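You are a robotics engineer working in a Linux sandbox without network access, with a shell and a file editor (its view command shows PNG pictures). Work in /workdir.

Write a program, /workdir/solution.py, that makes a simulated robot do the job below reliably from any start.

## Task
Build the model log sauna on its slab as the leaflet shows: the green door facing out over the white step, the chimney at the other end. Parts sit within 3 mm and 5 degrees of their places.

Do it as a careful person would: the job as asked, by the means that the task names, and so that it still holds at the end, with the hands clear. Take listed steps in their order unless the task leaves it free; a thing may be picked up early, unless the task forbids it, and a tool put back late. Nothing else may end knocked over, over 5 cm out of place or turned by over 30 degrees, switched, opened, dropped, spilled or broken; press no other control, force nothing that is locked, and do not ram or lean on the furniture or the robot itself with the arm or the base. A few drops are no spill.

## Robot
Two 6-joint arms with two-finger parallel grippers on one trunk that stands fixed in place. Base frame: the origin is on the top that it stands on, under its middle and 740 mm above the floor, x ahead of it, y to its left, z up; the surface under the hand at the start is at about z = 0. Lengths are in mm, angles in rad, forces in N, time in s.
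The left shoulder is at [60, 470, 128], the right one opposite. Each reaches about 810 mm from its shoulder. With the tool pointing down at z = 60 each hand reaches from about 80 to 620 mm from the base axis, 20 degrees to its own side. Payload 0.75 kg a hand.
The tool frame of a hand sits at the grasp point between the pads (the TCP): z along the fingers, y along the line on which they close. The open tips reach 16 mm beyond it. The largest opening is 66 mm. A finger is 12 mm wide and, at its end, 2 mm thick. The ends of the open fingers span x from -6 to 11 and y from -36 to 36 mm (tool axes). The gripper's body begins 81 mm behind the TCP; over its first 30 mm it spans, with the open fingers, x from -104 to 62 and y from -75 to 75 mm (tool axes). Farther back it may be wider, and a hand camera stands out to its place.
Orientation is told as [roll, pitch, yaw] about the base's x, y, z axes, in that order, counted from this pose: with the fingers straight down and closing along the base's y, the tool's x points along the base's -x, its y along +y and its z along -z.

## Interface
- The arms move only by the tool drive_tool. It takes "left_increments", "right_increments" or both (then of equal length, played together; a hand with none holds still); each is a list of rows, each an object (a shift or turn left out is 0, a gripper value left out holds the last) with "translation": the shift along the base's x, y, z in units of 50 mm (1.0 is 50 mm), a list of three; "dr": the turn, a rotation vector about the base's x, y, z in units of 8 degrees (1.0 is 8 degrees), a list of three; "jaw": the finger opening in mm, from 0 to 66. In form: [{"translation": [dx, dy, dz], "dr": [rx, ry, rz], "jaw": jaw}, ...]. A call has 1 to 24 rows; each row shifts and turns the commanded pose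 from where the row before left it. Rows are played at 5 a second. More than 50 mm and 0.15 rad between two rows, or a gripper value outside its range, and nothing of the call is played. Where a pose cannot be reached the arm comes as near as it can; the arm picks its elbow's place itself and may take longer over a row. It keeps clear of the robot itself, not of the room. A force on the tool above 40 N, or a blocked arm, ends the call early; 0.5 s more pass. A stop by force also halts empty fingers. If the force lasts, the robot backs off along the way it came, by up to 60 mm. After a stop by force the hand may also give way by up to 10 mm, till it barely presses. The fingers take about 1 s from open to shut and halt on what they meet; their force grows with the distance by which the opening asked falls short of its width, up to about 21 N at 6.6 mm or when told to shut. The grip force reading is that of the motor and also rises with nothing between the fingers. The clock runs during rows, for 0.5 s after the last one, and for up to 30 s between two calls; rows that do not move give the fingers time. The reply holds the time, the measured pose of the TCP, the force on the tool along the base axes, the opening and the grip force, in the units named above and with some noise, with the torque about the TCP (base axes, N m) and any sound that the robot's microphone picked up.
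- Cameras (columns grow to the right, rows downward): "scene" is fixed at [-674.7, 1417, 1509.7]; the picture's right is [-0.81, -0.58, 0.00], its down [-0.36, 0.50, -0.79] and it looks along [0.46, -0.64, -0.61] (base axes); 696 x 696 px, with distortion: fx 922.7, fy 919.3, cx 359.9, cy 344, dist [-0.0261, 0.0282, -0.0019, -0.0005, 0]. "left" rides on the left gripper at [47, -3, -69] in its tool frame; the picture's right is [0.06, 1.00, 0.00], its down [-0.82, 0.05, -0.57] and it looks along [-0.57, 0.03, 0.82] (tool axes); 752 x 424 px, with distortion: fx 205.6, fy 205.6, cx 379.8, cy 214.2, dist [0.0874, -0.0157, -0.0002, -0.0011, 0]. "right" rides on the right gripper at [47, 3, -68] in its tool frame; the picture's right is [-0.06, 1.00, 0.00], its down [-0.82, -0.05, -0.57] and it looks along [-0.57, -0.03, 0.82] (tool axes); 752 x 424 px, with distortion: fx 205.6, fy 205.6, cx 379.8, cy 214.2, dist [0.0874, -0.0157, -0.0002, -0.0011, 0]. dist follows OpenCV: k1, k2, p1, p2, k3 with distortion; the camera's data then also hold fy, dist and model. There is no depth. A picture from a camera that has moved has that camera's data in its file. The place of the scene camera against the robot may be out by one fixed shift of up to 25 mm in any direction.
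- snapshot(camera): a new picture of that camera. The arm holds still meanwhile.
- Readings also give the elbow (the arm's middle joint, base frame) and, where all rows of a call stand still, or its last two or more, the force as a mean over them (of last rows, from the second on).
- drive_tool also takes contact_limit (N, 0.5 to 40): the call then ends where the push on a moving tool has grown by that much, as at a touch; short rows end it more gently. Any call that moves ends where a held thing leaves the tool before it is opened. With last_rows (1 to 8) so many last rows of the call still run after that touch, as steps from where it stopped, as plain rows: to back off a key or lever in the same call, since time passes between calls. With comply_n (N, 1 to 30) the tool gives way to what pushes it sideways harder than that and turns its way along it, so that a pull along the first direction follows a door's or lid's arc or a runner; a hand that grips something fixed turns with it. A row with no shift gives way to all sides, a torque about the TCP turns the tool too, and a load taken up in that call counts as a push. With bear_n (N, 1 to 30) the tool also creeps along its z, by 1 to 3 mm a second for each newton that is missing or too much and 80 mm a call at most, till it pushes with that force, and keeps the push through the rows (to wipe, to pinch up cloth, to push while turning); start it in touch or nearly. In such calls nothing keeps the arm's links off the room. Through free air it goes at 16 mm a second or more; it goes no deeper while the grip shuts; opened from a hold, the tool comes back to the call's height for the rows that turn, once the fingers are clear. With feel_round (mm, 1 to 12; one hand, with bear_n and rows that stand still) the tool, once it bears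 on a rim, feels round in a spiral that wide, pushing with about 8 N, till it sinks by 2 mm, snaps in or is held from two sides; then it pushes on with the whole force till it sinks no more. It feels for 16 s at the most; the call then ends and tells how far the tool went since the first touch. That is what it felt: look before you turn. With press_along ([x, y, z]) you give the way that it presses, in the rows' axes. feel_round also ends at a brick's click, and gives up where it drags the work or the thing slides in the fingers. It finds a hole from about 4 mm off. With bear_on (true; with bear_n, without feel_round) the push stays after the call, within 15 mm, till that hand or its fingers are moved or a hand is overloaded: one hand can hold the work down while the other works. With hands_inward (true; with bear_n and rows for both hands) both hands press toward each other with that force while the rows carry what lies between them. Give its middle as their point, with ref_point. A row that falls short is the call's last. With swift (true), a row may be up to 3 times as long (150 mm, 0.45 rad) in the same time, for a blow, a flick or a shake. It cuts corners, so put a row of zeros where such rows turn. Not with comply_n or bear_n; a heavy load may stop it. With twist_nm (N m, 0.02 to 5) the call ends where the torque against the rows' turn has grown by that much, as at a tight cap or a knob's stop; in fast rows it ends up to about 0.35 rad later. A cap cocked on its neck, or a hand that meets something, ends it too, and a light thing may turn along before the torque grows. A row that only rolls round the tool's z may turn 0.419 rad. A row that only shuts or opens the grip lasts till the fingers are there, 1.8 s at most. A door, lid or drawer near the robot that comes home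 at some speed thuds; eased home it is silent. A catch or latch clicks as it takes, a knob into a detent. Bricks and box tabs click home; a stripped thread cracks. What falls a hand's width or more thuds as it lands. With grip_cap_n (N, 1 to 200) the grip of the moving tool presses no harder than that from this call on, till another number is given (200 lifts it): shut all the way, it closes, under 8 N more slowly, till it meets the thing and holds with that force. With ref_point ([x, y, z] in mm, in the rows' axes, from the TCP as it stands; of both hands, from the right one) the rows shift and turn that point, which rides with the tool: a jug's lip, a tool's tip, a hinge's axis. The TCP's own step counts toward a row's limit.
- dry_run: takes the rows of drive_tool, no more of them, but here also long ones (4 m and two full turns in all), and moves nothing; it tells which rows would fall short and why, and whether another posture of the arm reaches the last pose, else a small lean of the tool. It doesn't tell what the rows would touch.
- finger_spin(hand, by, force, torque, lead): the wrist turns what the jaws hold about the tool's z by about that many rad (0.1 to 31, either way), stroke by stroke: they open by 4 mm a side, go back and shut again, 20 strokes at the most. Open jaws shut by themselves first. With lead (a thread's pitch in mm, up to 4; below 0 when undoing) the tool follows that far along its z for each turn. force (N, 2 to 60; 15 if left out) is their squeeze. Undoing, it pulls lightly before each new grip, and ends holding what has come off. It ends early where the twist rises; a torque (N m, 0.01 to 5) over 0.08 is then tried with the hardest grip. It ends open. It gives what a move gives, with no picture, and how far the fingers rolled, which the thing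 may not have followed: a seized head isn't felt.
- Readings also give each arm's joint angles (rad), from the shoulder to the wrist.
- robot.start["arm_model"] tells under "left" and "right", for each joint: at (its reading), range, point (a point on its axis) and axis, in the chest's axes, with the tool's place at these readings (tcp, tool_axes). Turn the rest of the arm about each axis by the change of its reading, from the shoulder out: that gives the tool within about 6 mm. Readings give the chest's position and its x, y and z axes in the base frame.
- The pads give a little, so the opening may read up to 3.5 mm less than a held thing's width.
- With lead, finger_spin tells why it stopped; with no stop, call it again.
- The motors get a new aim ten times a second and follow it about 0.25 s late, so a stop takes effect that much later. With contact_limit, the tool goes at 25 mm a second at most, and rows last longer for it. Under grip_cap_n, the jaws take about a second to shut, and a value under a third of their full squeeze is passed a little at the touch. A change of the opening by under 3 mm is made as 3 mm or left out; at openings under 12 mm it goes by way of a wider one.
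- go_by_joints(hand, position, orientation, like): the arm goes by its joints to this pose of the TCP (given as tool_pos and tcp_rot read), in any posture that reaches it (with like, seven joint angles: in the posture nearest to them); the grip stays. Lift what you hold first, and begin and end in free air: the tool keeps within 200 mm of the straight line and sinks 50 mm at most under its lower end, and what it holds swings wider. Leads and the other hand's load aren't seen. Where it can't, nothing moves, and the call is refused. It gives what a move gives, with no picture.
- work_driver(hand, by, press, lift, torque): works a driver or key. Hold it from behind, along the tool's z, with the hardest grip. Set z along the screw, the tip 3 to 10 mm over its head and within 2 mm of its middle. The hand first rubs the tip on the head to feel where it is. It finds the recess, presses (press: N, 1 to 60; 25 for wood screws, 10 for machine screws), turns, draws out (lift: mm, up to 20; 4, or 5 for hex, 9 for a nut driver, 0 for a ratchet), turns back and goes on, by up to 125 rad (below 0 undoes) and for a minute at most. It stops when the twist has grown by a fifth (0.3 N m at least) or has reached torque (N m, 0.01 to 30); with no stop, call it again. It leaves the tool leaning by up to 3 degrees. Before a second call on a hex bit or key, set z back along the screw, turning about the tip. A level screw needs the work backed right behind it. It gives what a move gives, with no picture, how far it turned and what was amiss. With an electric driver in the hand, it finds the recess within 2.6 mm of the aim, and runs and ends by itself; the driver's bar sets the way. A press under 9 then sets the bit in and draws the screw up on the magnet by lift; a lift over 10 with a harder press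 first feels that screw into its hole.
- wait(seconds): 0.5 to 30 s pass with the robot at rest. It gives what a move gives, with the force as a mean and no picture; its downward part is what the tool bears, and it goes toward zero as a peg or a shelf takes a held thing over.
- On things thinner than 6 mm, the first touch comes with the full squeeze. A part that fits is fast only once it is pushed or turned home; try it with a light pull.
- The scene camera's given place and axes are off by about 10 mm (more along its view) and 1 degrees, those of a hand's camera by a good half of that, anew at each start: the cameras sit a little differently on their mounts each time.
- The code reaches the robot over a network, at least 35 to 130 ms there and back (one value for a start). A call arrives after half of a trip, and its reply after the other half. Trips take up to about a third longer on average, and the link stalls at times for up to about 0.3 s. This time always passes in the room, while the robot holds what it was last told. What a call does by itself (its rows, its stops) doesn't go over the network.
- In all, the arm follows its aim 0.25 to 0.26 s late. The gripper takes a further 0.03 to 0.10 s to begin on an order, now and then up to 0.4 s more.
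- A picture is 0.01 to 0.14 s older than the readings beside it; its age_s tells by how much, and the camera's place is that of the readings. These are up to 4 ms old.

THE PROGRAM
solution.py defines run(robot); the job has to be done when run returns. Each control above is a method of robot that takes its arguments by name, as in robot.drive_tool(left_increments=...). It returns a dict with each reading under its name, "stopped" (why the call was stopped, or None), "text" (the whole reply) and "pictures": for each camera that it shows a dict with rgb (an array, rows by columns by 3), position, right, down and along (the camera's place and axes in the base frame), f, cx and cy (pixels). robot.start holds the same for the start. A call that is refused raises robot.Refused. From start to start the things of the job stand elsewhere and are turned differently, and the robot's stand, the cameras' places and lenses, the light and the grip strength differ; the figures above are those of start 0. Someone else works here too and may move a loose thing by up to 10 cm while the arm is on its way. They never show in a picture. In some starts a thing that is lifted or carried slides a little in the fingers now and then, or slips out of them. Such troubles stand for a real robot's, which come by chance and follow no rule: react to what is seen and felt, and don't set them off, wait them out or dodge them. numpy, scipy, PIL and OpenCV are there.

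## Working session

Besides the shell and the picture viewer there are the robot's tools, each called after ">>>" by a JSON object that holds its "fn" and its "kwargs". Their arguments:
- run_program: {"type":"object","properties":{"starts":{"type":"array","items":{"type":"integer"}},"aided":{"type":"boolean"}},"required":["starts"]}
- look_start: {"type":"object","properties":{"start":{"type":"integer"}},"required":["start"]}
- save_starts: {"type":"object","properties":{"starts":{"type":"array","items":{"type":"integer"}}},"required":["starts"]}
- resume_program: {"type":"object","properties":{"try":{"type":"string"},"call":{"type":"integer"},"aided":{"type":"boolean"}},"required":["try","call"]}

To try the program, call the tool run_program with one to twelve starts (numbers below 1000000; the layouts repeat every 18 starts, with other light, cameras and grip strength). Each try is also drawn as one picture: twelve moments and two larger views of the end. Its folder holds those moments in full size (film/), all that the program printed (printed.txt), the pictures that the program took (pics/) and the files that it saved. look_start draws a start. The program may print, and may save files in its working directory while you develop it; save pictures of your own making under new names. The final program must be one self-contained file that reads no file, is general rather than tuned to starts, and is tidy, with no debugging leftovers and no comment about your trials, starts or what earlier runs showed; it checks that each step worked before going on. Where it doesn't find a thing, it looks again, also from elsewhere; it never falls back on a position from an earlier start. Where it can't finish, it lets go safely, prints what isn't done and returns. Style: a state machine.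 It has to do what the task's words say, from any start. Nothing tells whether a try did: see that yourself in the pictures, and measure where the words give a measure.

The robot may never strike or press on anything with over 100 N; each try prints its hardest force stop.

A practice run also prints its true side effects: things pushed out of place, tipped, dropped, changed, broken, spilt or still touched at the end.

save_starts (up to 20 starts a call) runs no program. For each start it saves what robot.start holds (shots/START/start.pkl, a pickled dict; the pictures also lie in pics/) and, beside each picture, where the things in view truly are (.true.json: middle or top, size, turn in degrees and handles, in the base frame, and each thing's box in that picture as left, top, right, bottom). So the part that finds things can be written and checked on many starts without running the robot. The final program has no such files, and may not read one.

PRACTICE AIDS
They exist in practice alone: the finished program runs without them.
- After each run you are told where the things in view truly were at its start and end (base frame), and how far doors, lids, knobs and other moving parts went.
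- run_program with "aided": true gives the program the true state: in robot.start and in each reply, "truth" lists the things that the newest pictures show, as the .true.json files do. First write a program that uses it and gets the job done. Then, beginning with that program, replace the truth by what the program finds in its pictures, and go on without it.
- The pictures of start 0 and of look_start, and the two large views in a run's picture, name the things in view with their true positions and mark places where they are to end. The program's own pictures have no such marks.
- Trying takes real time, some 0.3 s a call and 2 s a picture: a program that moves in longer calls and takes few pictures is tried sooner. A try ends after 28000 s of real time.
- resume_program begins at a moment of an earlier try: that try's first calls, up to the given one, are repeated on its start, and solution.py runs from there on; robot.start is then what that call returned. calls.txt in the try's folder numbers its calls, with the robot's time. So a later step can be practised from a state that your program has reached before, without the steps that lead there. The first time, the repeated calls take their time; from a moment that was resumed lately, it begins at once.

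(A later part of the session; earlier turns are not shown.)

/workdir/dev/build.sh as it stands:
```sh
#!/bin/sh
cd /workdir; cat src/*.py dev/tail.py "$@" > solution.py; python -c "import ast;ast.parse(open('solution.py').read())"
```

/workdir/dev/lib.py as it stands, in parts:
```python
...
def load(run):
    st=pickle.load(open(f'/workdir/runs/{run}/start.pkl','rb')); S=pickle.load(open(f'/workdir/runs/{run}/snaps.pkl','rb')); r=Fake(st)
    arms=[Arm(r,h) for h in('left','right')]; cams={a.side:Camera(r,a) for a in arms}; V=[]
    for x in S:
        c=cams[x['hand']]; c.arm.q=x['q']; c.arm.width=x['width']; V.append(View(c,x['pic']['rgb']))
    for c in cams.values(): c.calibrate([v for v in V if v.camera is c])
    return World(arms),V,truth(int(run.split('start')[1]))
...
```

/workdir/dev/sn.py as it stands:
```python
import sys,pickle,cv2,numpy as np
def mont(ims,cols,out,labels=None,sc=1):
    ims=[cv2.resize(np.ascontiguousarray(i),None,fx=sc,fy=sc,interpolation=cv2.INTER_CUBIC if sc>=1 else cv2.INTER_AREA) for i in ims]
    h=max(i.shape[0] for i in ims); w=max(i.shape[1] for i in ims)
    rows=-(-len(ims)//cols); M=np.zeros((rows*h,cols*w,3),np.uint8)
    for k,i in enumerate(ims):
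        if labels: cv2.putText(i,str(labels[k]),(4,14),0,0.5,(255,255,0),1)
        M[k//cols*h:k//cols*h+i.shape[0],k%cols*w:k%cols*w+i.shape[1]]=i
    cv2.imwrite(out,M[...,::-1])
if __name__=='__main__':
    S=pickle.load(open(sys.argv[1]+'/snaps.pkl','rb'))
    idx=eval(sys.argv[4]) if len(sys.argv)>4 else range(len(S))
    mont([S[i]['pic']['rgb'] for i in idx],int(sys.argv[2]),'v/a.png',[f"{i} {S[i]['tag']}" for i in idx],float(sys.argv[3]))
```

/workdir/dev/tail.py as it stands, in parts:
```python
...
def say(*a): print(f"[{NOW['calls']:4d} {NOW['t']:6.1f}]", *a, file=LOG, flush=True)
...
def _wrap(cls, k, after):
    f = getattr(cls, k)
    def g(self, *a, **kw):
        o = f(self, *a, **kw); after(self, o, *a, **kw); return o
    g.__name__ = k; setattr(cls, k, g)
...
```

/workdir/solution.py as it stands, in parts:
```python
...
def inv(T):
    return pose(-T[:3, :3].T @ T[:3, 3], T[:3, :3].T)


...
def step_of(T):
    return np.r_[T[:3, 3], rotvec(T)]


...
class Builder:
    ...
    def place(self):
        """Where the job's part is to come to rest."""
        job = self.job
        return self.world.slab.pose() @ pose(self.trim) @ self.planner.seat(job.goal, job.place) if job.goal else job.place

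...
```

```bash
cd /workdir && cat src/f_world.py src/g_find.py
```

```text
# ---------------------------------------------------------------- what is known of the world

def spread(shift, lift, tilt, turn):
    """Standard deviations of a pose, from mm (level, up) and degrees (tilt, turn)."""
    return np.r_[shift, shift, lift, np.radians([tilt, tilt, turn])]


ARM_SPREAD = np.r_[np.radians([1.2, .6, .8, 2.5, 2.5, 2.5]), 6, 6, 2, np.radians([.3, .3]), spread(1, 1.2, .25, .1)]
VIEW_SPREAD = spread(.6, .6, .2, .15)
MOUNT_SPREAD = np.r_[3.5, 3.5, 7, .007, .007, .007]
FITS = 0.46                                            # the least share of a thing's edges that must be found


class Camera:
    """A hand camera. Its true place on the gripper is found from the fingers' outline."""

    def __init__(self, robot, arm):
        picture = robot.start['pictures'][arm.side]
        U, _, V = np.linalg.svd(np.c_[picture['right'], picture['down'], picture['along']])
        self.robot, self.arm, self.lens, self.masks = robot, arm, Lens(picture), {}
        self.mount = inv(read_tool(robot.start, arm.side)) @ pose(picture['position'], U @ V)

    def calibrate(self, views):
        """Takes views at one opening: only the fingers are dark in nearly all of them."""
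        red = np.percentile([view.rgb[..., 0] for view in views], 80, axis=0).astype(np.float32)
        red = cv2.resize(red, None, fx=3, fy=3, interpolation=cv2.INTER_CUBIC)
        dark = red < np.percentile(red, [15, 70]).mean() + 4
        distance = (distance_transform_edt(~dark) - distance_transform_edt(dark)) / 3
        rim = np.vstack([np.linspace(*FINGER_RIM[edge], count + 2)[1:-1] for edge, count in (([1, 0], 12), ([1, 2], 5), ([3, 4], 12))])
        rim = np.vstack([(rim + (0, views[0].width / 2, 0)) * (1, s, 1) for s in (-1, 1)])

        def misses(step):
            pixels = self.lens.project(apply(inv(self.mount @ nudge(step * MOUNT_SPREAD)), rim))
            return np.r_[map_coordinates(distance, 3 * pixels.T[::-1] + 1, order=1, mode='nearest'), step]

        guesses = [np.r_[shift, 0, 0, 0] for shift in itertools.product(np.arange(-3.5, 3.6, 0.7), repeat=3)]
        best = least_squares(misses, min(guesses, key=lambda step: abs(misses(step)).clip(0, 8).sum()), loss='soft_l1')
        self.mount, self.masks = self.mount @ nudge(best.x * MOUNT_SPREAD), {}

    def clear(self, width):
        """1 where the fingers leave the view free."""
        width = 2 * int(width / 2)
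        if width not in self.masks:
            fingers = [(shape, inv(self.mount) @ pose((0, s * width / 2, 0))) for shape, s in zip(FINGERS, (-1, 1))]
            free = np.isinf(cast(fingers, self.lens.rays.reshape(-1, 3))[0]).reshape(self.lens.rays.shape[:2])
            free = cv2.resize(free.astype(np.float32), tuple(self.lens.size)) > 0.5
            self.masks[width] = cv2.erode(free.astype(np.float32), np.ones((5, 5)))
        return self.masks[width]

    def sight(self, tool, width, points):
        """How well points show from this tool pose, leaving other things aside: 1 for all of them from 100 mm."""
        points = apply(inv(tool @ self.mount), points)
        return (sample(self.clear(width), self.lens.project(points)) * 100 / np.linalg.norm(points, axis=1)).mean()

    def shoot(self):
        self.arm.take(self.robot.wait(seconds=0.5))
        return View(self, self.robot.snapshot(camera=self.arm.side)['pictures'][self.arm.side]['rgb'])


class View:
    """A picture with the state of the arm that took it."""

    def __init__(self, camera, rgb):
        self.camera, self.arm, self.lens = camera, camera.arm, camera.lens
        self.rgb, self.q, self.width = rgb, camera.arm.q, camera.arm.width

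    def image(self):
        return self.rgb.astype(np.float32) + BLACK_LEVEL

    def clear(self):
        return self.camera.clear(self.width)

    def pose(self):
        return self.arm.tool(self.q) @ self.camera.mount

    def sight(self, points):
        return self.camera.sight(self.arm.tool(self.q), self.width, points)


class Body:
    """A thing. Its pose is kept against its parent: the table (None), the slab or an arm."""

    def __init__(self, kind):
        self.parent = self.local = self.goal = None
        self.become(kind)

    def become(self, kind):
        self.kind, self.shape = kind, SHAPES[kind]
        return self

    def pose(self):
        if isinstance(self.parent, Arm):
            return self.parent.tool() @ self.local
        return self.parent.pose() @ self.local if self.parent else self.local


class Tally:
    """Edge points found and expected: those that fix a thing along x, along y and in turn, those of its mark, and all."""

    def __init__(self, sums):
        shares = sums[:, 0] / (sums[:, 1] + 1e-9)
        self.sums, self.score, self.mark, self.seen = sums, (shares[:3].min() + shares[4]) / 2, shares[3], sums[4, 1]


class World:
    """The poses of all things and the errors of both arms, with their joint covariance."""

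    def __init__(self, arms):
        self.arms = arms
        self.slab, self.leaflet, self.probe = Body('slab'), Body('leaflet'), Body('long')
        self.parts = [Body(kind) for kind, count in KIT.items() for _ in range(count)]
        owners = arms + [self.slab, self.leaflet, self.probe] + self.parts
        ends = np.cumsum([0] + [len(owner.errors) if owner in arms else 6 for owner in owners])
        self.rows = {owner: np.arange(a, b) for owner, a, b in zip(owners, ends, ends[1:])}
        self.cov = np.zeros((ends[-1], ends[-1]))
        for arm in arms:
            self.doubt(self.rows[arm][:-6], ARM_SPREAD)

    def known(self):
        return [body for body in [self.slab, self.leaflet, self.probe] + self.parts if body.local is not None]

    def doubt(self, rows, deviations):
        self.cov[rows], self.cov[:, rows] = 0, 0
        self.cov[rows, rows] = deviations ** 2

    def put(self, body, local, deviations, parent=None):
        body.parent, body.local = parent, local
        self.doubt(self.rows[body], deviations)

    def loosen(self, body, deviations):
        """Allows for a move of the thing, by so much along and about its parent's axes."""
        J = adjoint(inv(body.local)) * deviations
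        self.cov[np.ix_(self.rows[body], self.rows[body])] += J @ J.T

    def deviations(self, body):
        return np.sqrt(self.cov[self.rows[body], self.rows[body]])

    def state(self):
        return [arm.errors for arm in self.arms], [(body, body.local) for body in self.known()], self.cov.copy()

    def restore(self, state, step=None):
        """Goes back to a state, and on from there by a step."""
        step = np.zeros(len(self.cov)) if step is None else step
        for arm, errors in zip(self.arms, state[0]):
            arm.errors = errors + step[self.rows[arm]]
        for body, local in state[1]:
            body.local = local @ nudge(step[self.rows[body]])
        self.cov = state[2].copy()

    def trace(self, view, members):
        """The members' outline in a view, and the function that gives its slopes against the whole state."""
        eye = inv(view.pose())
        bodies = self.known()
        poses = [eye @ body.pose() for body in bodies]
        outline = Outline(view.lens, view.clear(), [(body.shape, T) for body, T in zip(bodies, poses)], [bodies.index(m) for m in members])
        outline.body = np.array(bodies, object)[outline.member]
        by_arm = adjoint(inv(view.camera.mount)) @ view.arm.sensitivity(view.q)

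        def slopes():
            J, in_camera = np.zeros((len(outline.point), len(self.cov))), outline.slopes()
            for body in members:
                own = np.flatnonzero(outline.body == body)
                J[np.ix_(own, self.rows[body])] = in_camera[own] @ adjoint(eye @ body.pose())
                if body.parent is self.slab:
                    J[np.ix_(own, self.rows[self.slab])] = in_camera[own] @ adjoint(eye @ self.slab.pose())
                if body.parent is not view.arm:
                    J[np.ix_(own, self.rows[view.arm])] = -in_camera[own] @ by_arm
            return J
        return outline, slopes

    def fit(self, view, members, widest=30.):
        """Updates all that is known from the members' edges in a view. Gives a tally for each of them."""
        view.arm.errors = np.r_[view.arm.errors[:-6], np.zeros(6)]
        self.doubt(self.rows[view.arm][-6:], VIEW_SPREAD)
        before, image, step = self.state(), view.image(), np.zeros(len(self.cov))
        share, rounds_left = 1., 2
        while rounds_left:
            outline, slopes = self.trace(view, members)
            J = slopes()
            reach = (share * np.minimum(2.5 * np.sqrt(((J @ self.cov) * J).sum(1).clip(0)), widest)).clip(2.5)
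            outline.match(image, view.clear(), reach)
            J, scale = slopes(), np.maximum(0.7, reach / 3)
            weight = outline.weight / (scale ** 2 + outline.miss ** 2) / 6
            H = J.T @ (J * weight[:, None])
            after = np.linalg.solve(np.eye(len(H)) + self.cov @ H, self.cov)
            step = after @ (H @ step - J.T @ (weight * outline.miss))
            self.restore(before, step)
            share, rounds_left = share * 0.65, rounds_left - (reach.max(initial=0) < 3)
        self.cov = (after + after.T) / 2
        self.outline = outline
        counts = np.c_[outline.weight * (abs(outline.miss) < 2), outline.worth]
        tallies = {}
        for body in members:
            own, marked = outline.body == body, (outline.material == MARKS.get(body.kind)).any(1)
            tallies[body] = Tally(np.c_[J[:, self.rows[body][[0, 1, 5]]] ** 2, own & marked, own].T @ counts)
        return tallies

    def check(self, view, members, needed=FITS, widest=30.):
        """Like fit, but learns nothing from members that do not fit; they are left out and returned."""
        state, strays = self.state(), []
        while members:
            tallies = self.fit(view, members, widest)
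            worst = min(members, key=lambda body: tallies[body].score if tallies[body].seen > 15 else 1)
            if tallies[worst].seen <= 15 or tallies[worst].score >= needed:
                break
            self.restore(state)
            strays.append(worst)
            members = [body for body in members if body is not worst]
        return strays
# ---------------------------------------------------------------- finding things

CELL = 2.5
GRID = np.stack(np.meshgrid(np.arange(-60, 800, CELL), np.arange(-760, 760, CELL), indexing='ij'), -1)
ROBOT_FEET = [((x, s * 470), radius, height) for s in (-1, 1) for x, radius, height in ((60, 108, 25), (-50, 70, 70), (60, 60, 170))]
ROBOT_FEET.append(((0, 0), 55, 400))

# For each tint: the height at which it is sought, and the kinds that show it, with the turns (degrees) that look alike.
TINTS = dict(grey=(12, dict(leaflet=[0], slab=[0, 90, 180, 270], roof=[0, 90, 180, 270])),
             brick=(18, dict(chimney=[0, 30, 60])),
             wood=(12, dict(door=[0, 180], gable=[0], long=[0], short=[0])),
             pale=(12, dict(beam=[0])))
GUESSED = dict(leaflet=(15, .1, .2, 3), slab=(12, .1, .05, 3), roof=(8, .1, .2, 3), chimney=(5, .1, .2, 12))


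def on_table(points):
    inside = (points[..., 0] > -50) & (points[..., 0] < 750) & (abs(points[..., 1]) < 720)
    for middle, radius, _ in ROBOT_FEET:
        inside &= np.linalg.norm(points[..., :2] - middle, axis=-1) > radius
    return inside


def ramp(value, low, high):
    return ((value - low) / (high - low)).clip(0, 1)


def tinted(view, tint, scene):
    """How much each pixel shows a tint, judged against the table's colour; and which pixels the scene leaves unexplained."""
    eye, rays, size = view.pose(), view.lens.rays, tuple(view.lens.size)
    free = np.isinf(cast([(shape, inv(eye) @ T) for shape, T in scene], rays.reshape(-1, 3))[0]).reshape(rays.shape[:2])
    free = cv2.resize(free.astype(np.float32), size) * view.clear() > 0.9
    rays = rays @ eye[:3, :3].T
    table = on_table(eye[:3, 3] - rays * eye[2, 3] / np.minimum(rays[..., 2:], -1e-3)) & free[1::4, 1::4]
    if table.sum() < 200:
        return np.zeros(free.shape + (2,), np.float32)
    colour = np.log(cv2.GaussianBlur(view.image(), (0, 0), 0.8)) @ TO_COLOUR.T.astype(np.float32)
    light, red, yellow = np.moveaxis(colour - np.median(colour[1::4, 1::4][table], 0), -1, 0)
    red = red - 0.55 * yellow
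    if tint == 'pale':
        value = ramp(light - cv2.GaussianBlur(light, (0, 0), 10), 0, 0.15) * ramp(abs(red), 0.1, 0.05) * ramp(yellow, -0.25, -0.18)
    else:
        value = dict(grey=ramp(yellow, -0.1, -0.2), brick=ramp(red, 0.24, 0.36),
                     wood=np.maximum(ramp(red, 0.04, 0.1), ramp(red, -0.1, -0.2)))[tint]
    return np.dstack([value * free, free]).astype(np.float32)


def tint_map(views, tint, height, scene):
    """A top view of a tint in a level plane; steep and near views count most."""
    plane, total = np.dstack([GRID, np.full(GRID.shape[:2], height)]), np.zeros(GRID.shape[:2] + (2,))
    for view in views:
        eye = view.pose()
        points = apply(inv(eye), plane)
        weight = (300 * (eye[2, 3] - height) / (points ** 2).sum(-1)) ** 4
        total += sample(tinted(view, tint, scene), view.lens.project(points)) * weight[..., None]
    return (total[..., 0] + 4e-4) / (total[..., 1] + 1e-3) * on_table(GRID)


def stencil(shape, rest, yaw):
    """Weights that give 1 on a map that shows just the shape's footprint, and 0 on an even one."""
    corners = apply(rest, shape.points)
    low, high = corners[:, :2].min(0), corners[:, :2].max(0)
    apart = np.maximum(7, 0.05 * (high - low))
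    count = int(np.linalg.norm(np.maximum(-low, high) + apart + 5) / CELL)
    cells = np.stack(np.meshgrid(*[np.arange(-count, count + 1) * CELL] * 2, indexing='ij'), -1) @ flat(0, 0, 0, yaw)[:2, :2]
    beyond = np.maximum(low - cells, cells - high)
    inside = ramp(beyond.max(-1), 0, -CELL)
    rims = [ramp(abs(beyond[..., k] - apart[k]), 5, 2.5) * (beyond[..., 1 - k] < 0) for k in (0, 1)]
    return (inside / inside.sum() - sum(rim / rim.sum() for rim in rims) / 2).astype(np.float32)


def peaks(image, shape, rest, count):
    """The best matches of a shape on a map, as (response, pose)."""
    yaws = np.radians(np.arange(-90, 90, 5))
    responses = np.array([cv2.filter2D(image.astype(np.float32), -1, stencil(shape, rest, yaw), borderType=cv2.BORDER_CONSTANT)
                          for yaw in yaws])
    best, found = responses.max(0), []
    for _ in range(count):
        cell = np.unravel_index(best.argmax(), best.shape)
        found.append((best[cell], flat(*GRID[cell], 0, yaws[responses[:, cell[0], cell[1]].argmax()])))
        offset = (GRID - GRID[cell]) @ found[-1][1][:2, :2]
        best[(abs(offset) < np.maximum(0.4 * np.ptp(apply(rest, shape.points)[:, :2], axis=0), 20)).all(-1)] = 0
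    return found


def try_pose(world, views, body, T):
    """Puts a thing at a guessed pose and fits it to the views that show it best."""
    world.put(body, T, spread(*GUESSED.get(body.kind, (4, .1, .2, 2.5))))
    best = sorted(views, key=lambda view: -view.sight(apply(T, body.shape.wires)))[:3]
    return Tally(sum(world.fit(view, [body])[body].sums for view in best))


def resting(shape, turn):
    """The pose in which a shape, turned so, rests on the table with its middle over the origin."""
    corners = apply(pose(turn=turn), shape.points)
    return pose(-np.r_[(corners[:, :2].min(0) + corners[:, :2].max(0)) / 2, corners[:, 2].min()], turn)


def clash(shape, T, body):
    """Whether a shape at this pose would share its place with a thing."""
    D = inv(body.pose()) @ T
    return max(body.shape.depth(apply(D, shape.middle)), shape.depth(apply(inv(D), body.shape.middle))) > -2


def find(world, views, missing, needed=FITS):
    """Seeks the missing things in what the known things leave unexplained of the views, and enters those it finds."""
    for tint, (height, kinds) in TINTS.items():
        wanted = [body for body in missing if body.kind in kinds]
        if not wanted:
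            continue
        image = tint_map(views, tint, height, [(body.shape, body.pose()) for body in world.known()])
        guesses, state = [], world.state()
        for kind in {body.kind for body in wanted} | ({'door'} & set(kinds)):
            probe = world.probe.become(kind)
            rest = resting(probe.shape, (0, 0, 0))
            for response, T in peaks(image, probe.shape, rest, len(wanted) + 2):
                for turn in np.radians(kinds[kind]) if response > 0.25 else ():
                    tally = try_pose(world, views, probe, T @ flat(0, 0, 0, turn) @ rest)
                    if tally.score > needed and tally.seen > 20:
                        guesses.append((2 * tally.score + response + (tally.mark - 0.5) * (kind in MARKS), kind, probe.local))
                    probe.local = None
                    world.restore(state)
        for _, kind, T in sorted(guesses, key=lambda guess: -guess[0]):
            body = next((body for body in wanted if body.kind == kind and body.local is None), None)
            if body and not any(clash(body.shape, T, other) for other in world.known()):
                try_pose(world, views, body, T)
```

```bash
cd /workdir && cat src/h_plan.py
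```

```text
# ---------------------------------------------------------------- the leaflet's steps

class Goal:
    """A part's place in the slab's frame, where the step lies toward -y."""

    def __init__(self, kind, x, y, z, yaw=0):
        self.kind, self.place = kind, flat(x, y + DIM['house_y'], z, np.radians(yaw))


COURSES = [[Goal('long', -55, 0, 30, 90), Goal('long', 55, 0, 30, 90)],
           [Goal('door', 0, -70, 42), Goal('short', 0, 70, 42)],
           [Goal('long', -55, 0, 54, 90), Goal('long', 55, 0, 54, 90)],
           [Goal('door', 0, -70, 66), Goal('short', 0, 70, 66)],
           [Goal('long', -55, 0, 78, 90), Goal('long', 55, 0, 78, 90)],
           [Goal('gable', 0, -70, 78.3), Goal('gable', 0, 70, 78.3)],
           [Goal('beam', 0, 0, 126, 90)],
           [Goal('roof', 0, 0, 89.6)],
           [Goal('chimney', 0, 52, 144.2)]]
LEVEL = {goal: level for level, course in enumerate(COURSES) for goal in course}
TURNS = dict(long=2, short=2, door=1, gable=2, beam=2, roof=1, chimney=4)                  # how many turns look alike
SINKS = dict(long=5.7, short=5.7, door=5.7, gable=5.7, beam=12., roof=10., chimney=12.5)   # how far a part sinks into its seat


def alike(kind, T):
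    """The poses that look the same as T for a kind of part."""
    return [T @ flat(0, 0, 0, 2 * np.pi * k / TURNS[kind]) for k in range(TURNS[kind])]


def seated(shape, seat, T):
    """Whether a part at this pose is down in a seat."""
    points = 0.7 * np.array(box(*zip(shape.low, shape.high)))
    return abs(apply(T, points) - apply(seat, points)).max() < 2.9


# ---------------------------------------------------------------- grips and room

PAD = np.array([3., 0, 8])                             # the middle of the pads, in the tool's frame
JAW_ROOM = 18.                                         # how much wider than a part the jaws open
HOVER = 40.                                            # the height over a grip or a seat at which the tool arrives
BODY = np.array(box(np.linspace(-40, 62, 7), np.linspace(-75, 75, 9), (-81, -130))
                + box((-104, -85, -60), np.linspace(-35, 35, 5), (-81, -130)) + box((-45, 0, 45), (-45, 0, 45), (-170, -210))
                + box([64], (-21, 0, 21), [-57]) + box([77], (-21, 0, 21), [-76]))


def fingers(width):
    """Points on the fingers at an opening, in the tool's frame."""
    points = np.linspace(box((-2, 3, 8), (0, 1.5), [15.7]), box((-26, -2, 22), (6, 31), [-50]), 16).reshape(-1, 3)
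    return np.vstack([(points + (0, width / 2, 0)) * (1, s, 1) for s in (-1, 1)])


class Grip:
    """A way to hold a shape: the pads close along the y of a frame on it, and the tool leans about that line."""

    def __init__(self, shape, frame, lean, cost):
        left, right = (100 - shape.cast(apply(frame, (0, 100 * s, 0)), -s * frame[None, :3, 1])[0][0] for s in (-1, 1))
        self.width, self.opening = left + right, min(left + right + JAW_ROOM, OPEN)
        self.frame = frame @ pose((0, (right - left) / 2, 0))
        self.pose = self.frame @ pose(turn=(0, lean, 0)) @ DOWN @ pose(-PAD)
        self.cost, self.fingers = cost + (lean / 0.5) ** 2, fingers(self.opening)
        self.possible = shape.depth(apply(self.pose, fingers(self.width))).max() < 0.5 and shape.depth(apply(self.pose, BODY)).max() < -8

    def rolled(self, angle):
        """The tool's pose on the part, leaning sideways; the part lines up with the pads as it is lifted."""
        return self.frame @ pose(turn=(angle, 0, 0)) @ inv(self.frame) @ self.pose


def grips_of(kind, height, offsets, turns=((0, 0), (180, 0)), lever=30):
    """Grips at a height, at offsets along the part and at turns (degrees, with their cost)."""
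    frames = [(flat(0, 0, height, np.radians(turn)) @ pose((offset, 0, 0)), cost + (offset / lever) ** 2)
              for turn, cost in turns for offset in offsets]
    grips = [Grip(SHAPES[kind], frame, lean, cost) for frame, cost in frames for lean in np.radians(np.arange(-45, 46, 7.5))]
    return [grip for grip in grips if grip.possible]


ALONG = (-30, -15, 0, 15, 30)
GRIPS = dict(long=grips_of('long', 0.5, ALONG), short=grips_of('short', 0.5, ALONG), door=grips_of('door', 0.5, (-31, -8, 0, 8, 31)),
             gable=grips_of('gable', 33, ALONG), beam=grips_of('beam', 3, ALONG),
             roof=grips_of('roof', 62, (-24, -12, 0, 12, 24), ((90, 1), (270, 0)), 15),
             chimney=grips_of('chimney', 25, [0], [(turn, 0) for turn in (0, 90, 180, 270)]))


class Relief:
    """How high things reach over each cell of the table."""

    def __init__(self, scene):
        field = np.where((GRID[..., 0] > 790) | (abs(GRID[..., 1]) > 690), 400., 0)
        for middle, radius, height in ROBOT_FEET:
            field[np.linalg.norm(GRID - middle, axis=-1) < radius] = height
        sky = np.array([0, 0, 1e6])
        for shape, T in scene:
            corners = apply(T, shape.points)[:, :2]
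            under = ((GRID > corners.min(0)) & (GRID < corners.max(0))).all(-1)
            rays = np.c_[GRID[under], np.zeros(under.sum())] - sky
            field[under] = np.maximum(field[under], sky[2] * (1 - shape.cast(apply(inv(T), sky), rays @ T[:3, :3])[0]))
        self.field, self.widened = field.astype(np.float32), {}

    def around(self, points, margin):
        """The greatest height within a margin around each point."""
        if margin not in self.widened:
            size = 2 * round(margin / CELL) + 1
            self.widened[margin] = cv2.dilate(self.field, cv2.getStructuringElement(cv2.MORPH_ELLIPSE, (size, size)))
        cells = ((points[:, :2] - GRID[0, 0]) / CELL).round().astype(int).clip(0, np.array(GRID.shape[:2]) - 1)
        return self.widened[margin][cells[:, 0], cells[:, 1]]

    def room(self, points, margin):
        return (points[:, 2] - self.around(points, margin)).min()


def effort(arm, tool, grip, relief):
    """The cost of coming down to a tool pose with a grip's opening; infinite where it cannot be done."""
    if arm.chain.slack(tool) < -20:
        return np.inf
    tips, body = apply(tool, grip.fingers), apply(tool, BODY)
    if relief.room(tips, 2.5) < 1 or relief.room(body, 7.5) < 7:
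        return np.inf
    slack, q = arm.slack(raised(tool, HOVER)), arm.joints(raised(tool, HOVER / 2))
    if slack < 6 or (q < arm.chain.limits[:, 0] + 0.08).any() or (q > arm.chain.limits[:, 1] - 0.08).any():
        return np.inf
    return (25 / slack) ** 2 + (relief.room(tips, 5) < 1) + 2 * (relief.room(body, 15) < 15)


def way(arm, corners, points, relief):
    """The cost and the poses of a way past some corners. The joints turn evenly, and the tool rises where its points come near something."""
    path = [corners[0]]
    for A, B in zip(corners, corners[1:]):
        q, turn = arm.joints(A), arm.joints(B) - arm.joints(A)
        count = int(np.ceil(max(abs(turn).max() / 0.055, np.linalg.norm(gap(A, B)[:3]) / 14) - 1e-3))
        path += [arm.tool(q + turn * (k + 1) / count) for k in range(count)]
    path, index = np.array(path), np.arange(len(path))
    path[:, 2, 3] = np.linspace(corners[0][2, 3], corners[-1][2, 3], len(path))
    margins, low = (2.5 + 5 * np.minimum(index, index[::-1])).clip(0, 12.5), path[:, 2, 3].copy()
    lift = np.array([max(0, 15 - relief.room(apply(T, points), margin)) for T, margin in zip(path, margins)])
    path[:, 2, 3] += (lift - 10 * (abs(index - index[:, None]) - 1).clip(0)).max(1)
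    cost = len(path) + (path[:, 2, 3] - low).max() / 4 + 3 * max(map(arm.overreach, path[1:-1]), default=0)
    return cost, [arm.within_reach(T) for T in [*path[:-1:2], path[-1]]]


def route(arm, target, points, relief):
    """Poses on the way to a target: the direct way, or one that swings round nearer to the shoulder."""
    here = arm.tool()
    best = way(arm, [here, target], points, relief)
    for radius in (480, 420, 360, 300) if best[0] > 2 * len(best[1]) + 10 else ():
        corners = [arm.drawn_in(T, arm.radius(T) - radius) for T in (here, target)]
        best = min(best, way(arm, [here, *corners, target], points, relief), key=lambda choice: choice[0])
    return best[1] + [target]


# ---------------------------------------------------------------- choosing the next move

# The pick is the tool's pose on the part. The place is in the slab's frame if there is a goal, else on the table.
Job = namedtuple('Job', 'cost arm part grip pick goal place')
Hold = namedtuple('Hold', 'cost arm grip pose')
EASY, DETOUR = 4.5, 2.                                 # a cost that is always accepted, and the extra cost of a move by way of the table
SPOTS = np.array(list(itertools.product(range(140, 581, 40), range(-520, 521, 40))))


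def cheapest(choices):
    return min((choice for choice in choices if choice and np.isfinite(choice.cost)), key=lambda choice: choice.cost, default=None)


class Planner:
    def __init__(self, world):
        self.world, self.foreseen = world, {}

    def open_goals(self):
        return [goal for goal in LEVEL if all(part.goal is not goal for part in self.world.parts)]

    def loose(self, kind=None):
        return [part for part in self.world.parts if part.local is not None and not part.goal and kind in (None, part.kind)]

    def relief(self, without=None):
        return Relief([(body.shape, body.pose()) for body in self.world.known() if body is not without])

    def future(self, goal):
        """The relief as it will be when a goal's turn comes."""
        world, later = self.world, {other.kind for other in LEVEL if LEVEL[other] >= LEVEL[goal]}
        staying = [body for body in world.known() if body.kind in later | {'slab', 'leaflet'}]
        built = [(SHAPES[other.kind], world.slab.pose() @ other.place) for other in LEVEL if LEVEL[other] < LEVEL[goal]]
        return Relief([(body.shape, body.pose()) for body in staying] + built)

    def pick(self, arm, T, grip, relief):
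        """The best way to take a part at this pose with this grip."""
        straight = Hold(effort(arm, T @ grip.pose, grip, relief), arm, grip, grip.pose)
        if not -50 < arm.chain.slack(T @ grip.pose) < 35:
            return straight
        poses = [(grip.rolled(angle), 1 + 100 * angle ** 2) for angle in (-0.22, -0.12, 0.12, 0.22)]
        return min([straight] + [Hold(cost + effort(arm, T @ G, grip, relief), arm, grip, G) for G, cost in poses], key=lambda hold: hold.cost)

    def picks(self, part, relief):
        holds = [self.pick(arm, part.pose(), grip, relief) for arm in self.world.arms for grip in GRIPS[part.kind]]
        return sorted((hold for hold in holds if np.isfinite(hold.cost)), key=lambda hold: hold.cost + hold.grip.cost)

    def seatings(self, goal, relief):
        """The ways to hold a part at its goal, the best first."""
        holds = [Hold(grip.cost + effort(arm, T @ grip.pose, grip, relief), arm, grip, T)
                 for T in alike(goal.kind, self.world.slab.pose() @ goal.place) for arm in self.world.arms for grip in GRIPS[goal.kind]]
        return sorted((hold for hold in holds if np.isfinite(hold.cost)), key=lambda hold: hold.cost)

    def straight(self, parts, goal, relief):
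        """The best way to take one of the parts to a goal in one move."""
        best = None
        for cost, arm, grip, T in self.seatings(goal, relief):
            for part in parts if not best or cost < best.cost else ():
                pick = self.pick(arm, part.pose(), grip, relief)
                swing = abs(arm.joints(part.pose() @ pick.pose) - arm.joints(T @ grip.pose)).sum()
                best = cheapest([best, Job(cost + 0.7 * pick.cost + 0.25 * swing, arm, part, grip, pick.pose, goal, inv(self.world.slab.pose()) @ T)])
        return best

    def spots(self, part, reliefs):
        """Free places on the table for a part, the nearest first."""
        rest = resting(part.shape, (0, 0, 0))
        for spot in SPOTS[np.linalg.norm(SPOTS - part.pose()[:2, 3], axis=1).argsort()]:
            for yaw in np.radians(np.arange(0, 360, 30)):
                T = flat(*spot, 0, yaw) @ rest
                if all(relief.around(apply(T, part.shape.wires), 35).max() < 1 for relief in reliefs):
                    yield T

    def staged(self, part, relief):
        """The best way to set a part down on the table where it will be easy to take to its goal."""
        goal = next(goal for goal in self.open_goals() if goal.kind == part.kind)
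        later, jobs = self.future(goal), []
        picks, seatings = self.picks(part, relief)[:24], self.seatings(goal, later)[:12]
        for T in self.spots(part, (relief, later)) if picks else ():
            onward = min((cost + 0.7 * effort(arm, T @ grip.pose, grip, later) for cost, arm, grip, _ in seatings), default=np.inf)
            if np.isfinite(onward):
                jobs.append(cheapest(Job(DETOUR + onward + 0.5 * (grip.cost + cost + effort(arm, T @ grip.pose, grip, relief)),
                                         arm, part, grip, G, None, T) for cost, arm, grip, G in picks))
            if sum(job is not None for job in jobs) > 60:
                break
        return cheapest(jobs)

    def cleared(self, part, relief):
        """The best way to move aside a neighbour that keeps the fingers from a part."""
        near = [other for other in self.loose() if other is not part and np.linalg.norm(gap(other.pose(), part.pose())[:2]) < 200]
        return cheapest(self.staged(other, relief) for other in near if self.picks(part, self.relief(without=other)))

    def early(self, goal, relief):
        """A move that takes the part for a late goal out of where the growing house would hem it in."""
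        for part in self.loose(goal.kind):
            if np.linalg.norm(self.foreseen.get(part, np.inf) - part.pose()[:3, 3]) > 10:
                self.foreseen[part] = part.pose()[:3, 3]
                job = self.straight([part], goal, self.future(goal))
                if not job or job.cost > EASY:
                    job = cheapest([job, self.staged(part, relief)])
                    return job if job and not job.goal else None

    def put_down(self, job):
        """The job changed so that its part, which is in the hand, is set down on the table."""
        relief = self.relief(without=job.part)
        jobs = (job._replace(cost=effort(job.arm, raised(T, 4) @ inv(job.part.local), job.grip, relief), goal=None, place=T)
                for T in self.spots(job.part, [relief]))
        return cheapest(itertools.islice((job for job in jobs if np.isfinite(job.cost)), 30))

    def seat(self, goal, place):
        """Where a part comes to rest at a goal: it follows most of what the parts below it are off."""
        below = [part for part in self.world.parts if part.goal and LEVEL[part.goal] == LEVEL[goal] - 1]
        off = np.mean([gap(part.goal.place, part.local)[:3] for part in below] or [np.zeros(3)], axis=0)
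        return pose(off * (0.8, 0.8, 0)) @ place

    def on_slab(self, part):
        points = apply(inv(self.world.slab.pose()) @ part.pose(), part.shape.wires)
        return (abs(points[:, :2]) < self.world.slab.shape.high[:2]).all(1).any()

    def due(self):
        """The open goals of the leaflet's present step."""
        goals = self.open_goals()
        return [goal for goal in goals if LEVEL[goal] == LEVEL[goals[0]]]

    def next_job(self):
        relief, now = self.relief(), self.due()
        for part in sorted(filter(self.on_slab, self.loose()), key=lambda part: -apply(part.pose(), part.shape.middle)[2]):
            around = self.relief(without=part)
            job = cheapest(self.straight([part], goal, around) for goal in now if goal.kind == part.kind) or self.staged(part, around)
            if job:
                return job
        for goal in self.open_goals()[len(now):]:
            job = KIT[goal.kind] == 1 and self.early(goal, relief)
            if job:
                return job
        job = cheapest(self.straight(self.loose(goal.kind), goal, relief) for goal in now)
        if job and job.cost < EASY:
            return job
        parts = {part for goal in now for part in self.loose(goal.kind)}
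        return cheapest([job] + [self.staged(part, relief) for part in parts]) or cheapest(self.cleared(part, relief) for part in parts)
```

```bash
cd /workdir && export OMP_NUM_THREADS=1 OPENBLAS_NUM_THREADS=1 && mkdir -p /tmp/imp && cd /tmp/imp && time python -c "
exec(open('/workdir/solution.py').read())
print('ok')"; grep -n "seated" /workdir/solution.py; cat /workdir/dev/lib.py; ls /workdir/runs
```

```text
937:def seated(shape, seat, T):
1349:                if goal.kind == part.kind and seated(part.shape, seat, part.local):
1651:_wrap(Builder, 'seated', lambda b, o, T: say('  seated', o, step_of(inv(b.place()) @ T) * U))
import pickle,sys,json,time,glob
exec(''.join(open(f).read() for f in sorted(glob.glob('/workdir/src/[a-h]_*.py'))))
np.set_printoptions(precision=2,suppress=True,linewidth=200)
sys.path.insert(0,'/workdir/dev')
from sn import mont
KIND={'slate slab':'slab','long log':'long','short log':'short','door log':'door','gable':'gable','ridge beam':'beam','model roof':'roof','model chimney':'chimney'}
REST={'long':11.7,'short':11.7,'door':11.7,'beam':8.5}
def truth_bodies(things):
    out=[]
    for t in things:
        k=KIND.get(t['name'])
        if k:
            T=flat(t['centre'][0],t['centre'][1],REST.get(k,0),np.radians(t['yaw']))
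            if k=='door': T=T@pose((0,1.5,0))
            out.append([k,T])
    return out
def truth(s): return truth_bodies(json.load(open(f'/workdir/shots/{s%18}/pics/000_scene.true.json'))['things'])
def cam_pose(p):
    U,_,V=np.linalg.svd(np.c_[p['right'],p['down'],p['along']]); return pose(p['position'],U@V)
def prep(p): return p['rgb'].astype(np.float32)+BLACK_LEVEL
def draw(rgb,o,sc=2,crop=None,gain=1.3):
    im=cv2.resize((255*(rgb/255.)**(1/gain)).astype(np.uint8),None,fx=sc,fy=sc,interpolation=cv2.INTER_CUBIC)
    for i in range(len(o.pixel)):
        p=(o.pixel[i]+.5)*sc-.5
        w=o.weight[i] if hasattr(o,'weight') else 1
        if hasattr(o,'offset') and w>0:
            q=p+o.offset[i]*o.normal[i]*sc; cv2.line(im,tuple(np.round(p*16).astype(int).tolist()),tuple(np.round(q*16).astype(int).tolist()),(255,0,255),1,cv2.LINE_8,4)
        cv2.circle(im,tuple(np.round(p*16).astype(int).tolist()),16,(0,255,0) if w>.5 else (0,255,255) if w>0 else (255,0,0),-1,cv2.LINE_8,4)
    if crop: im=im[crop[1]*sc:crop[3]*sc,crop[0]*sc:crop[2]*sc]
    return np.ascontiguousarray(im)
class Fake:
    def __init__(s,start): s.start=start
def load(run):
    st=pickle.load(open(f'/workdir/runs/{run}/start.pkl','rb')); S=pickle.load(open(f'/workdir/runs/{run}/snaps.pkl','rb')); r=Fake(st)
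    arms=[Arm(r,h) for h in('left','right')]; cams={a.side:Camera(r,a) for a in arms}; V=[]
    for x in S:
        c=cams[x['hand']]; c.arm.q=x['q']; c.arm.width=x['width']; V.append(View(c,x['pic']['rgb']))
    for c in cams.values(): c.calibrate([v for v in V if v.camera is c])
    return World(arms),V,truth(int(run.split('start')[1]))
SURVEYS=sorted(p.split('/')[-2] for p in glob.glob('/workdir/runs/*/start.pkl'))
def load_cal(run):
    W,V,B=load(run)
    for a,e in zip(W.arms,pickle.load(open(f'/workdir/runs/{run}/errors.pkl','rb'))): a.errors=np.r_[e[:-6],np.zeros(6)]
    return W,V,B
def DEBUG(*a): pass
def report(W,B):
    out=[]
    for p in [W.slab]+W.parts:
        if p.local is None: out.append(p.kind+':MISSING'); continue
        T=p.pose(); k,X=min(B,key=lambda b:np.linalg.norm(b[1][:2,3]-T[:2,3])); D=inv(inv(B[0][1])@X)@inv(W.slab.pose())@T if p is not W.slab else inv(X)@T
        per=dict(door=2,roof=2,slab=2,chimney=.5).get(k,1)*np.pi
        out.append(f"{p.kind[:2]}{'' if k==p.kind else '!='+k.upper()} {np.linalg.norm(D[:2,3]):.0f}/{np.degrees(wrap(yaw_of(D),per)):.0f}")
    return ', '.join(out)
def replay(run,n):
    """World as it was just before view n was fitted, and that view."""
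    d=glob.glob(f'/workdir/runs/{run}*')[0]; R=pickle.load(open(d+'/rec.pkl','rb')); r=Fake(pickle.load(open(d+'/start.pkl','rb')))
    arms=[Arm(r,h) for h in('left','right')]; cams=[Camera(r,a) for a in arms]; W=World(arms); x=R[n]; set_world(W,cams,x['world'])
    def view(k):
        c=cams[R[k]['side']=='right']; q,w=c.arm.q,c.arm.width; c.arm.q,c.arm.width=R[k]['q'],R[k]['width']
        v=View(c,np.ascontiguousarray(cv2.imread(f'{d}/v{k:03d}.png')[...,::-1]))
        if k!=n: c.arm.q,c.arm.width=q,w
        return v
    W.view,W.R,W.cams=view,R,cams
    return W,view(n)
def set_world(W,cams,s):
    goals=list(LEVEL)
    for k,a in enumerate(W.arms): a.errors,a.lead,a.aim,cams[k].mount=s['errors'][k],s['lead'][k],s['aim'][k],s['mounts'][k]
    W.cov=s['cov'].astype(float)
    for b,(p,l,g) in zip([W.slab,W.leaflet]+W.parts,s['bodies']): b.parent,b.local,b.goal={None:None,'slab':W.slab,'left':W.arms[0],'right':W.arms[1]}[p],l,None if g is None else goals[g]
002_start0
003_start0
004_start0
005_start0
006_start0
006_start10
006_start3
007_start0
007_start3
008_start31
009_start24
010_start20
010_start28
011_start37
011_start44
011_start45
011_start53
013_start16
014_start11
014_start14
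014_start16
014_start6
015_start0Traceback (most recent call last):
  File "<string>", line 2, in <module>
    exec(open('/workdir/solution.py').read())
    ~~~~^^^^^^^^^^^^^^^^^^^^^^^^^^^^^^^^^^^^^
  File "<string>", line 1651, in <module>
  File "<string>", line 1626, in _wrap
AttributeError: type object 'Builder' has no attribute 'seated'. Did you mean: 'seat'?

real	0m3.976s
user	0m2.912s
sys	0m0.343s
```

```bash
cd /workdir && python - <<'E'
s=open('dev/tail.py').read()
s=s.replace("""_wrap(Builder, 'seated', lambda b, o, T: say('  seated', o, step_of(inv(b.place()) @ T) * U))""",
"""_seated = seated
def seated(shape, seat, T):
    o = _seated(shape, seat, T); d = step_of(inv(seat) @ T) * U
    if abs(d[:3]).max() < 30 and abs(d[5]) < 40: say('  seated', o, d)
    return o""")
open('dev/tail.py','w').write(s)
E
dev/build.sh; export OMP_NUM_THREADS=1 OPENBLAS_NUM_THREADS=1; cd /tmp/imp && python -c "
exec(open('/workdir/solution.py').read())
print('ok')"; cd /workdir; python -m pyflakes solution.py 2>&1 | head
```

```text
ok
python3.13: No module named pyflakes
```

```bash
cd /workdir && cat dev/f4.py | head -30; cat dev/p1.py | head -40; python - <<'E'
import json,pickle
print(json.dumps(json.load(open('/workdir/shots/7/pics/000_scene.true.json')))[:2500])
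s=pickle.load(open('/workdir/runs/014_start6/start.pkl','rb'))
print([k for k in s]); print({k:v for k,v in s['pictures']['left'].items() if k!='rgb'})
E
```

```text
exec(open('dev/lib.py').read())
DEBUG=print
for run in sys.argv[1:]:
    t=time.time(); W,V,B=load(run)
    for v in V:
        if W.slab.local is None: find(W,[v],[W.slab],.8)
    print(run,[len(W.check(v,[W.slab],.7,40)) for v in V],round(time.time()-t))
    find(W,V,[W.leaflet]+W.parts); print('  =',report(W,B),round(time.time()-t),None if W.leaflet.local is None else W.leaflet.local[:2,3])
    pickle.dump([a.errors for a in W.arms],open(f'runs/{run}/errors.pkl','wb'))
exec(open('dev/lib.py').read())
print({k:len(v) for k,v in GRIPS.items()})
def world(s):
    r=Fake(pickle.load(open(f'shots/{s}/start.pkl','rb'))); W=World([Arm(r,h) for h in('left','right')]); B=truth(s)
    W.put(W.slab,B[0][1],spread(1,1,1,1))
    for k,T in B[1:]: W.put(next(p for p in W.parts if p.kind==k and p.local is None),T,spread(1,1,1,1))
    x=max([520]+[c[0]+8 for p in W.parts for c in apply(p.local,p.shape.points) if -130<c[1]<260 and p.kind!='roof']); y=max([50]+[c[1]+225 for p in W.parts if p.kind=='roof' for c in apply(p.local,p.shape.points) if c[0]>x])
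    x,y={13:(530,0),6:(558,47),2:(565,16),10:(547,86),1:(567,96),8:(521,99),9:(558,75),17:(561,72),0:(540,60)}.get(s,(x,y))
    W.put(W.leaflet,flat(x,y,0,0),spread(1,1,1,1)); return W
def desc(j):
    G=j.grip.pose@pose(PAD); r=np.degrees(np.linalg.norm(rotvec(inv(j.pick)@j.grip.pose)))
    return f"{j.part.kind[:2]}{'' if j.goal else '*'}:{j.arm.side[0]}{j.cost:.1f}({np.degrees(np.arcsin(j.grip.pose[2,0])):.0f},{np.linalg.norm(G[:2,3]):.0f}{f',R{r:.0f}' if r>1 else ''})"+('' if j.goal else str(j.place[:2,3].round()))
if __name__=='__main__':
  for s in eval(sys.argv[1]):
    W=world(s); out=[]; t=time.time(); P=Planner(W)
    while P.open_goals() and len(out)<22:
        j=P.next_job()
        if not j: out.append('FAIL:'+P.open_goals()[0].kind); break
        if j.cost>2 or not j.goal: out.append(desc(j))
        W.put(j.part,j.place,spread(1,1,1,1),W.slab if j.goal else None); j.part.goal=j.goal
    print(s,round(time.time()-t),*out,flush=True)
{"time_s": 0.0, "things": [{"name": "slate slab", "centre": [345.0, -4.0, 15.0], "size": [180.0, 230.0, 30.0], "yaw": -85.0, "tilt": 0, "foot_top_z": [0.0, 30.0], "box": [269, 264, 407, 361]}, {"name": "long log", "centre": [304.0, 135.0, 12.0], "size": [190.0, 20.0, 23.0], "yaw": -8.0, "tilt": 0, "foot_top_z": [0.0, 23.0], "box": [293, 347, 414, 404]}, {"name": "long log", "centre": [313.0, -139.0, 12.0], "size": [190.0, 20.0, 23.0], "yaw": 7.0, "tilt": 0, "foot_top_z": [0.0, 23.0], "box": [339, 245, 449, 264]}, {"name": "door log", "centre": [230.0, 348.0, 12.0], "size": [160.0, 23.0, 23.0], "yaw": 133.0, "tilt": 0, "foot_top_z": [0.0, 23.0], "box": [326, 455, 396, 565]}, {"name": "short log", "centre": [247.0, -340.0, 12.0], "size": [160.0, 20.0, 23.0], "yaw": 0.0, "tilt": 0, "foot_top_z": [0.0, 23.0], "box": [412, 184, 498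, 212]}, {"name": "long log", "centre": [284.0, 208.0, 12.0], "size": [190.0, 20.0, 23.0], "yaw": 2.0, "tilt": 0, "foot_top_z": [0.0, 23.0], "box": [285, 393, 417, 438]}, {"name": "long log", "centre": [304.0, -213.0, 12.0], "size": [190.0, 20.0, 23.0], "yaw": 1.0, "tilt": 0, "foot_top_z": [0.0, 23.0], "box": [414, 227, 462, 250]}, {"name": "door log", "centre": [360.0, 470.0, 12.0], "size": [160.0, 23.0, 23.0], "yaw": -98.0, "tilt": 0, "foot_top_z": [0.0, 23.0], "box": [182, 506, 267, 630]}, {"name": "short log", "centre": [359.0, -375.0, 12.0], "size": [160.0, 20.0, 23.0], "yaw": -93.0, "tilt": 0, "foot_top_z": [0.0, 23.0], "box": [390, 150, 419, 199]}, {"name": "long log", "centre": [335.0, 254.0, 12.0], "size": [190.0, 20.0, 23.0], "yaw": 0.0, "tilt": 0, "foot_top_z": [0.0, 23.0], "box": [240, 408, 373, 457]}, {"name": "long log", "centre": [287.0, -260.0, 12.0], "size": [190.0, 20.0, 23.0], "yaw": -5.0, "tilt": 0, "foot_top_z": [0.0, 23.0], "box": [401, 206, 475, 238]}, {"name": "gable", "centre": [439.0, 388.0, 28.0], "size": [160.0, 20.0, 55.0], "yaw": -95.0, "tilt": 0, "foot_top_z": [0.0, 55.0], "box": [156, 441, 234, 552]}, {"name": "gable", "centre": [452.0, -395.0, 28.0], "size": [160.0, 20.0, 55.0], "yaw": -82.0, "tilt": 0, "foot_top_z": [0.0, 55.0]}, {"name": "ridge beam", "centre": [497.0, 270.0, 9.0], "size": [190.0, 14.0, 17.0], "yaw": 81.0, "tilt": 0, "foot_top_z": [0.0, 17.0], "box": [151, 365, 236, 470]}, {"name": "model roof", "centre": [616.0, -355.0, 34.0], "size": [184.0, 210.0, 69.0], "yaw": -15.0, "tilt": 0, "foot_top_z": [0.0, 69.0], "box": [217, 111, 306, 207]}, {"name": "model chimney", "centre": [471.0, 13
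['stopped', 'text', 't', 'left_tool_pos', 'left_tcp_rot', 'left_contact_force', 'left_moment', 'left_gripper_width', 'left_finger_force', 'left_joint angles', 'left_elbow', 'right_tool_pos', 'right_tcp_rot', 'right_contact_force', 'right_moment', 'right_gripper_width', 'right_finger_force', 'right_joint angles', 'right_elbow', 'chest position', 'chest axes', 'pictures', 'arm_model']
{'position': array([321.3, 193.3, 283. ]), 'right': array([-0.0569,  0.9982,  0.017 ]), 'down': array([0.8262, 0.0375, 0.5622]), 'along': array([ 0.5606,  0.046 , -0.8269]), 'f': 205.6, 'cx': 379.8, 'cy': 214.2, 'fy': 205.6, 'dist': array([ 0.0874, -0.0157, -0.0002, -0.0011,  0.    ]), 'model': 'radial', 'age_s': 0.112}
```

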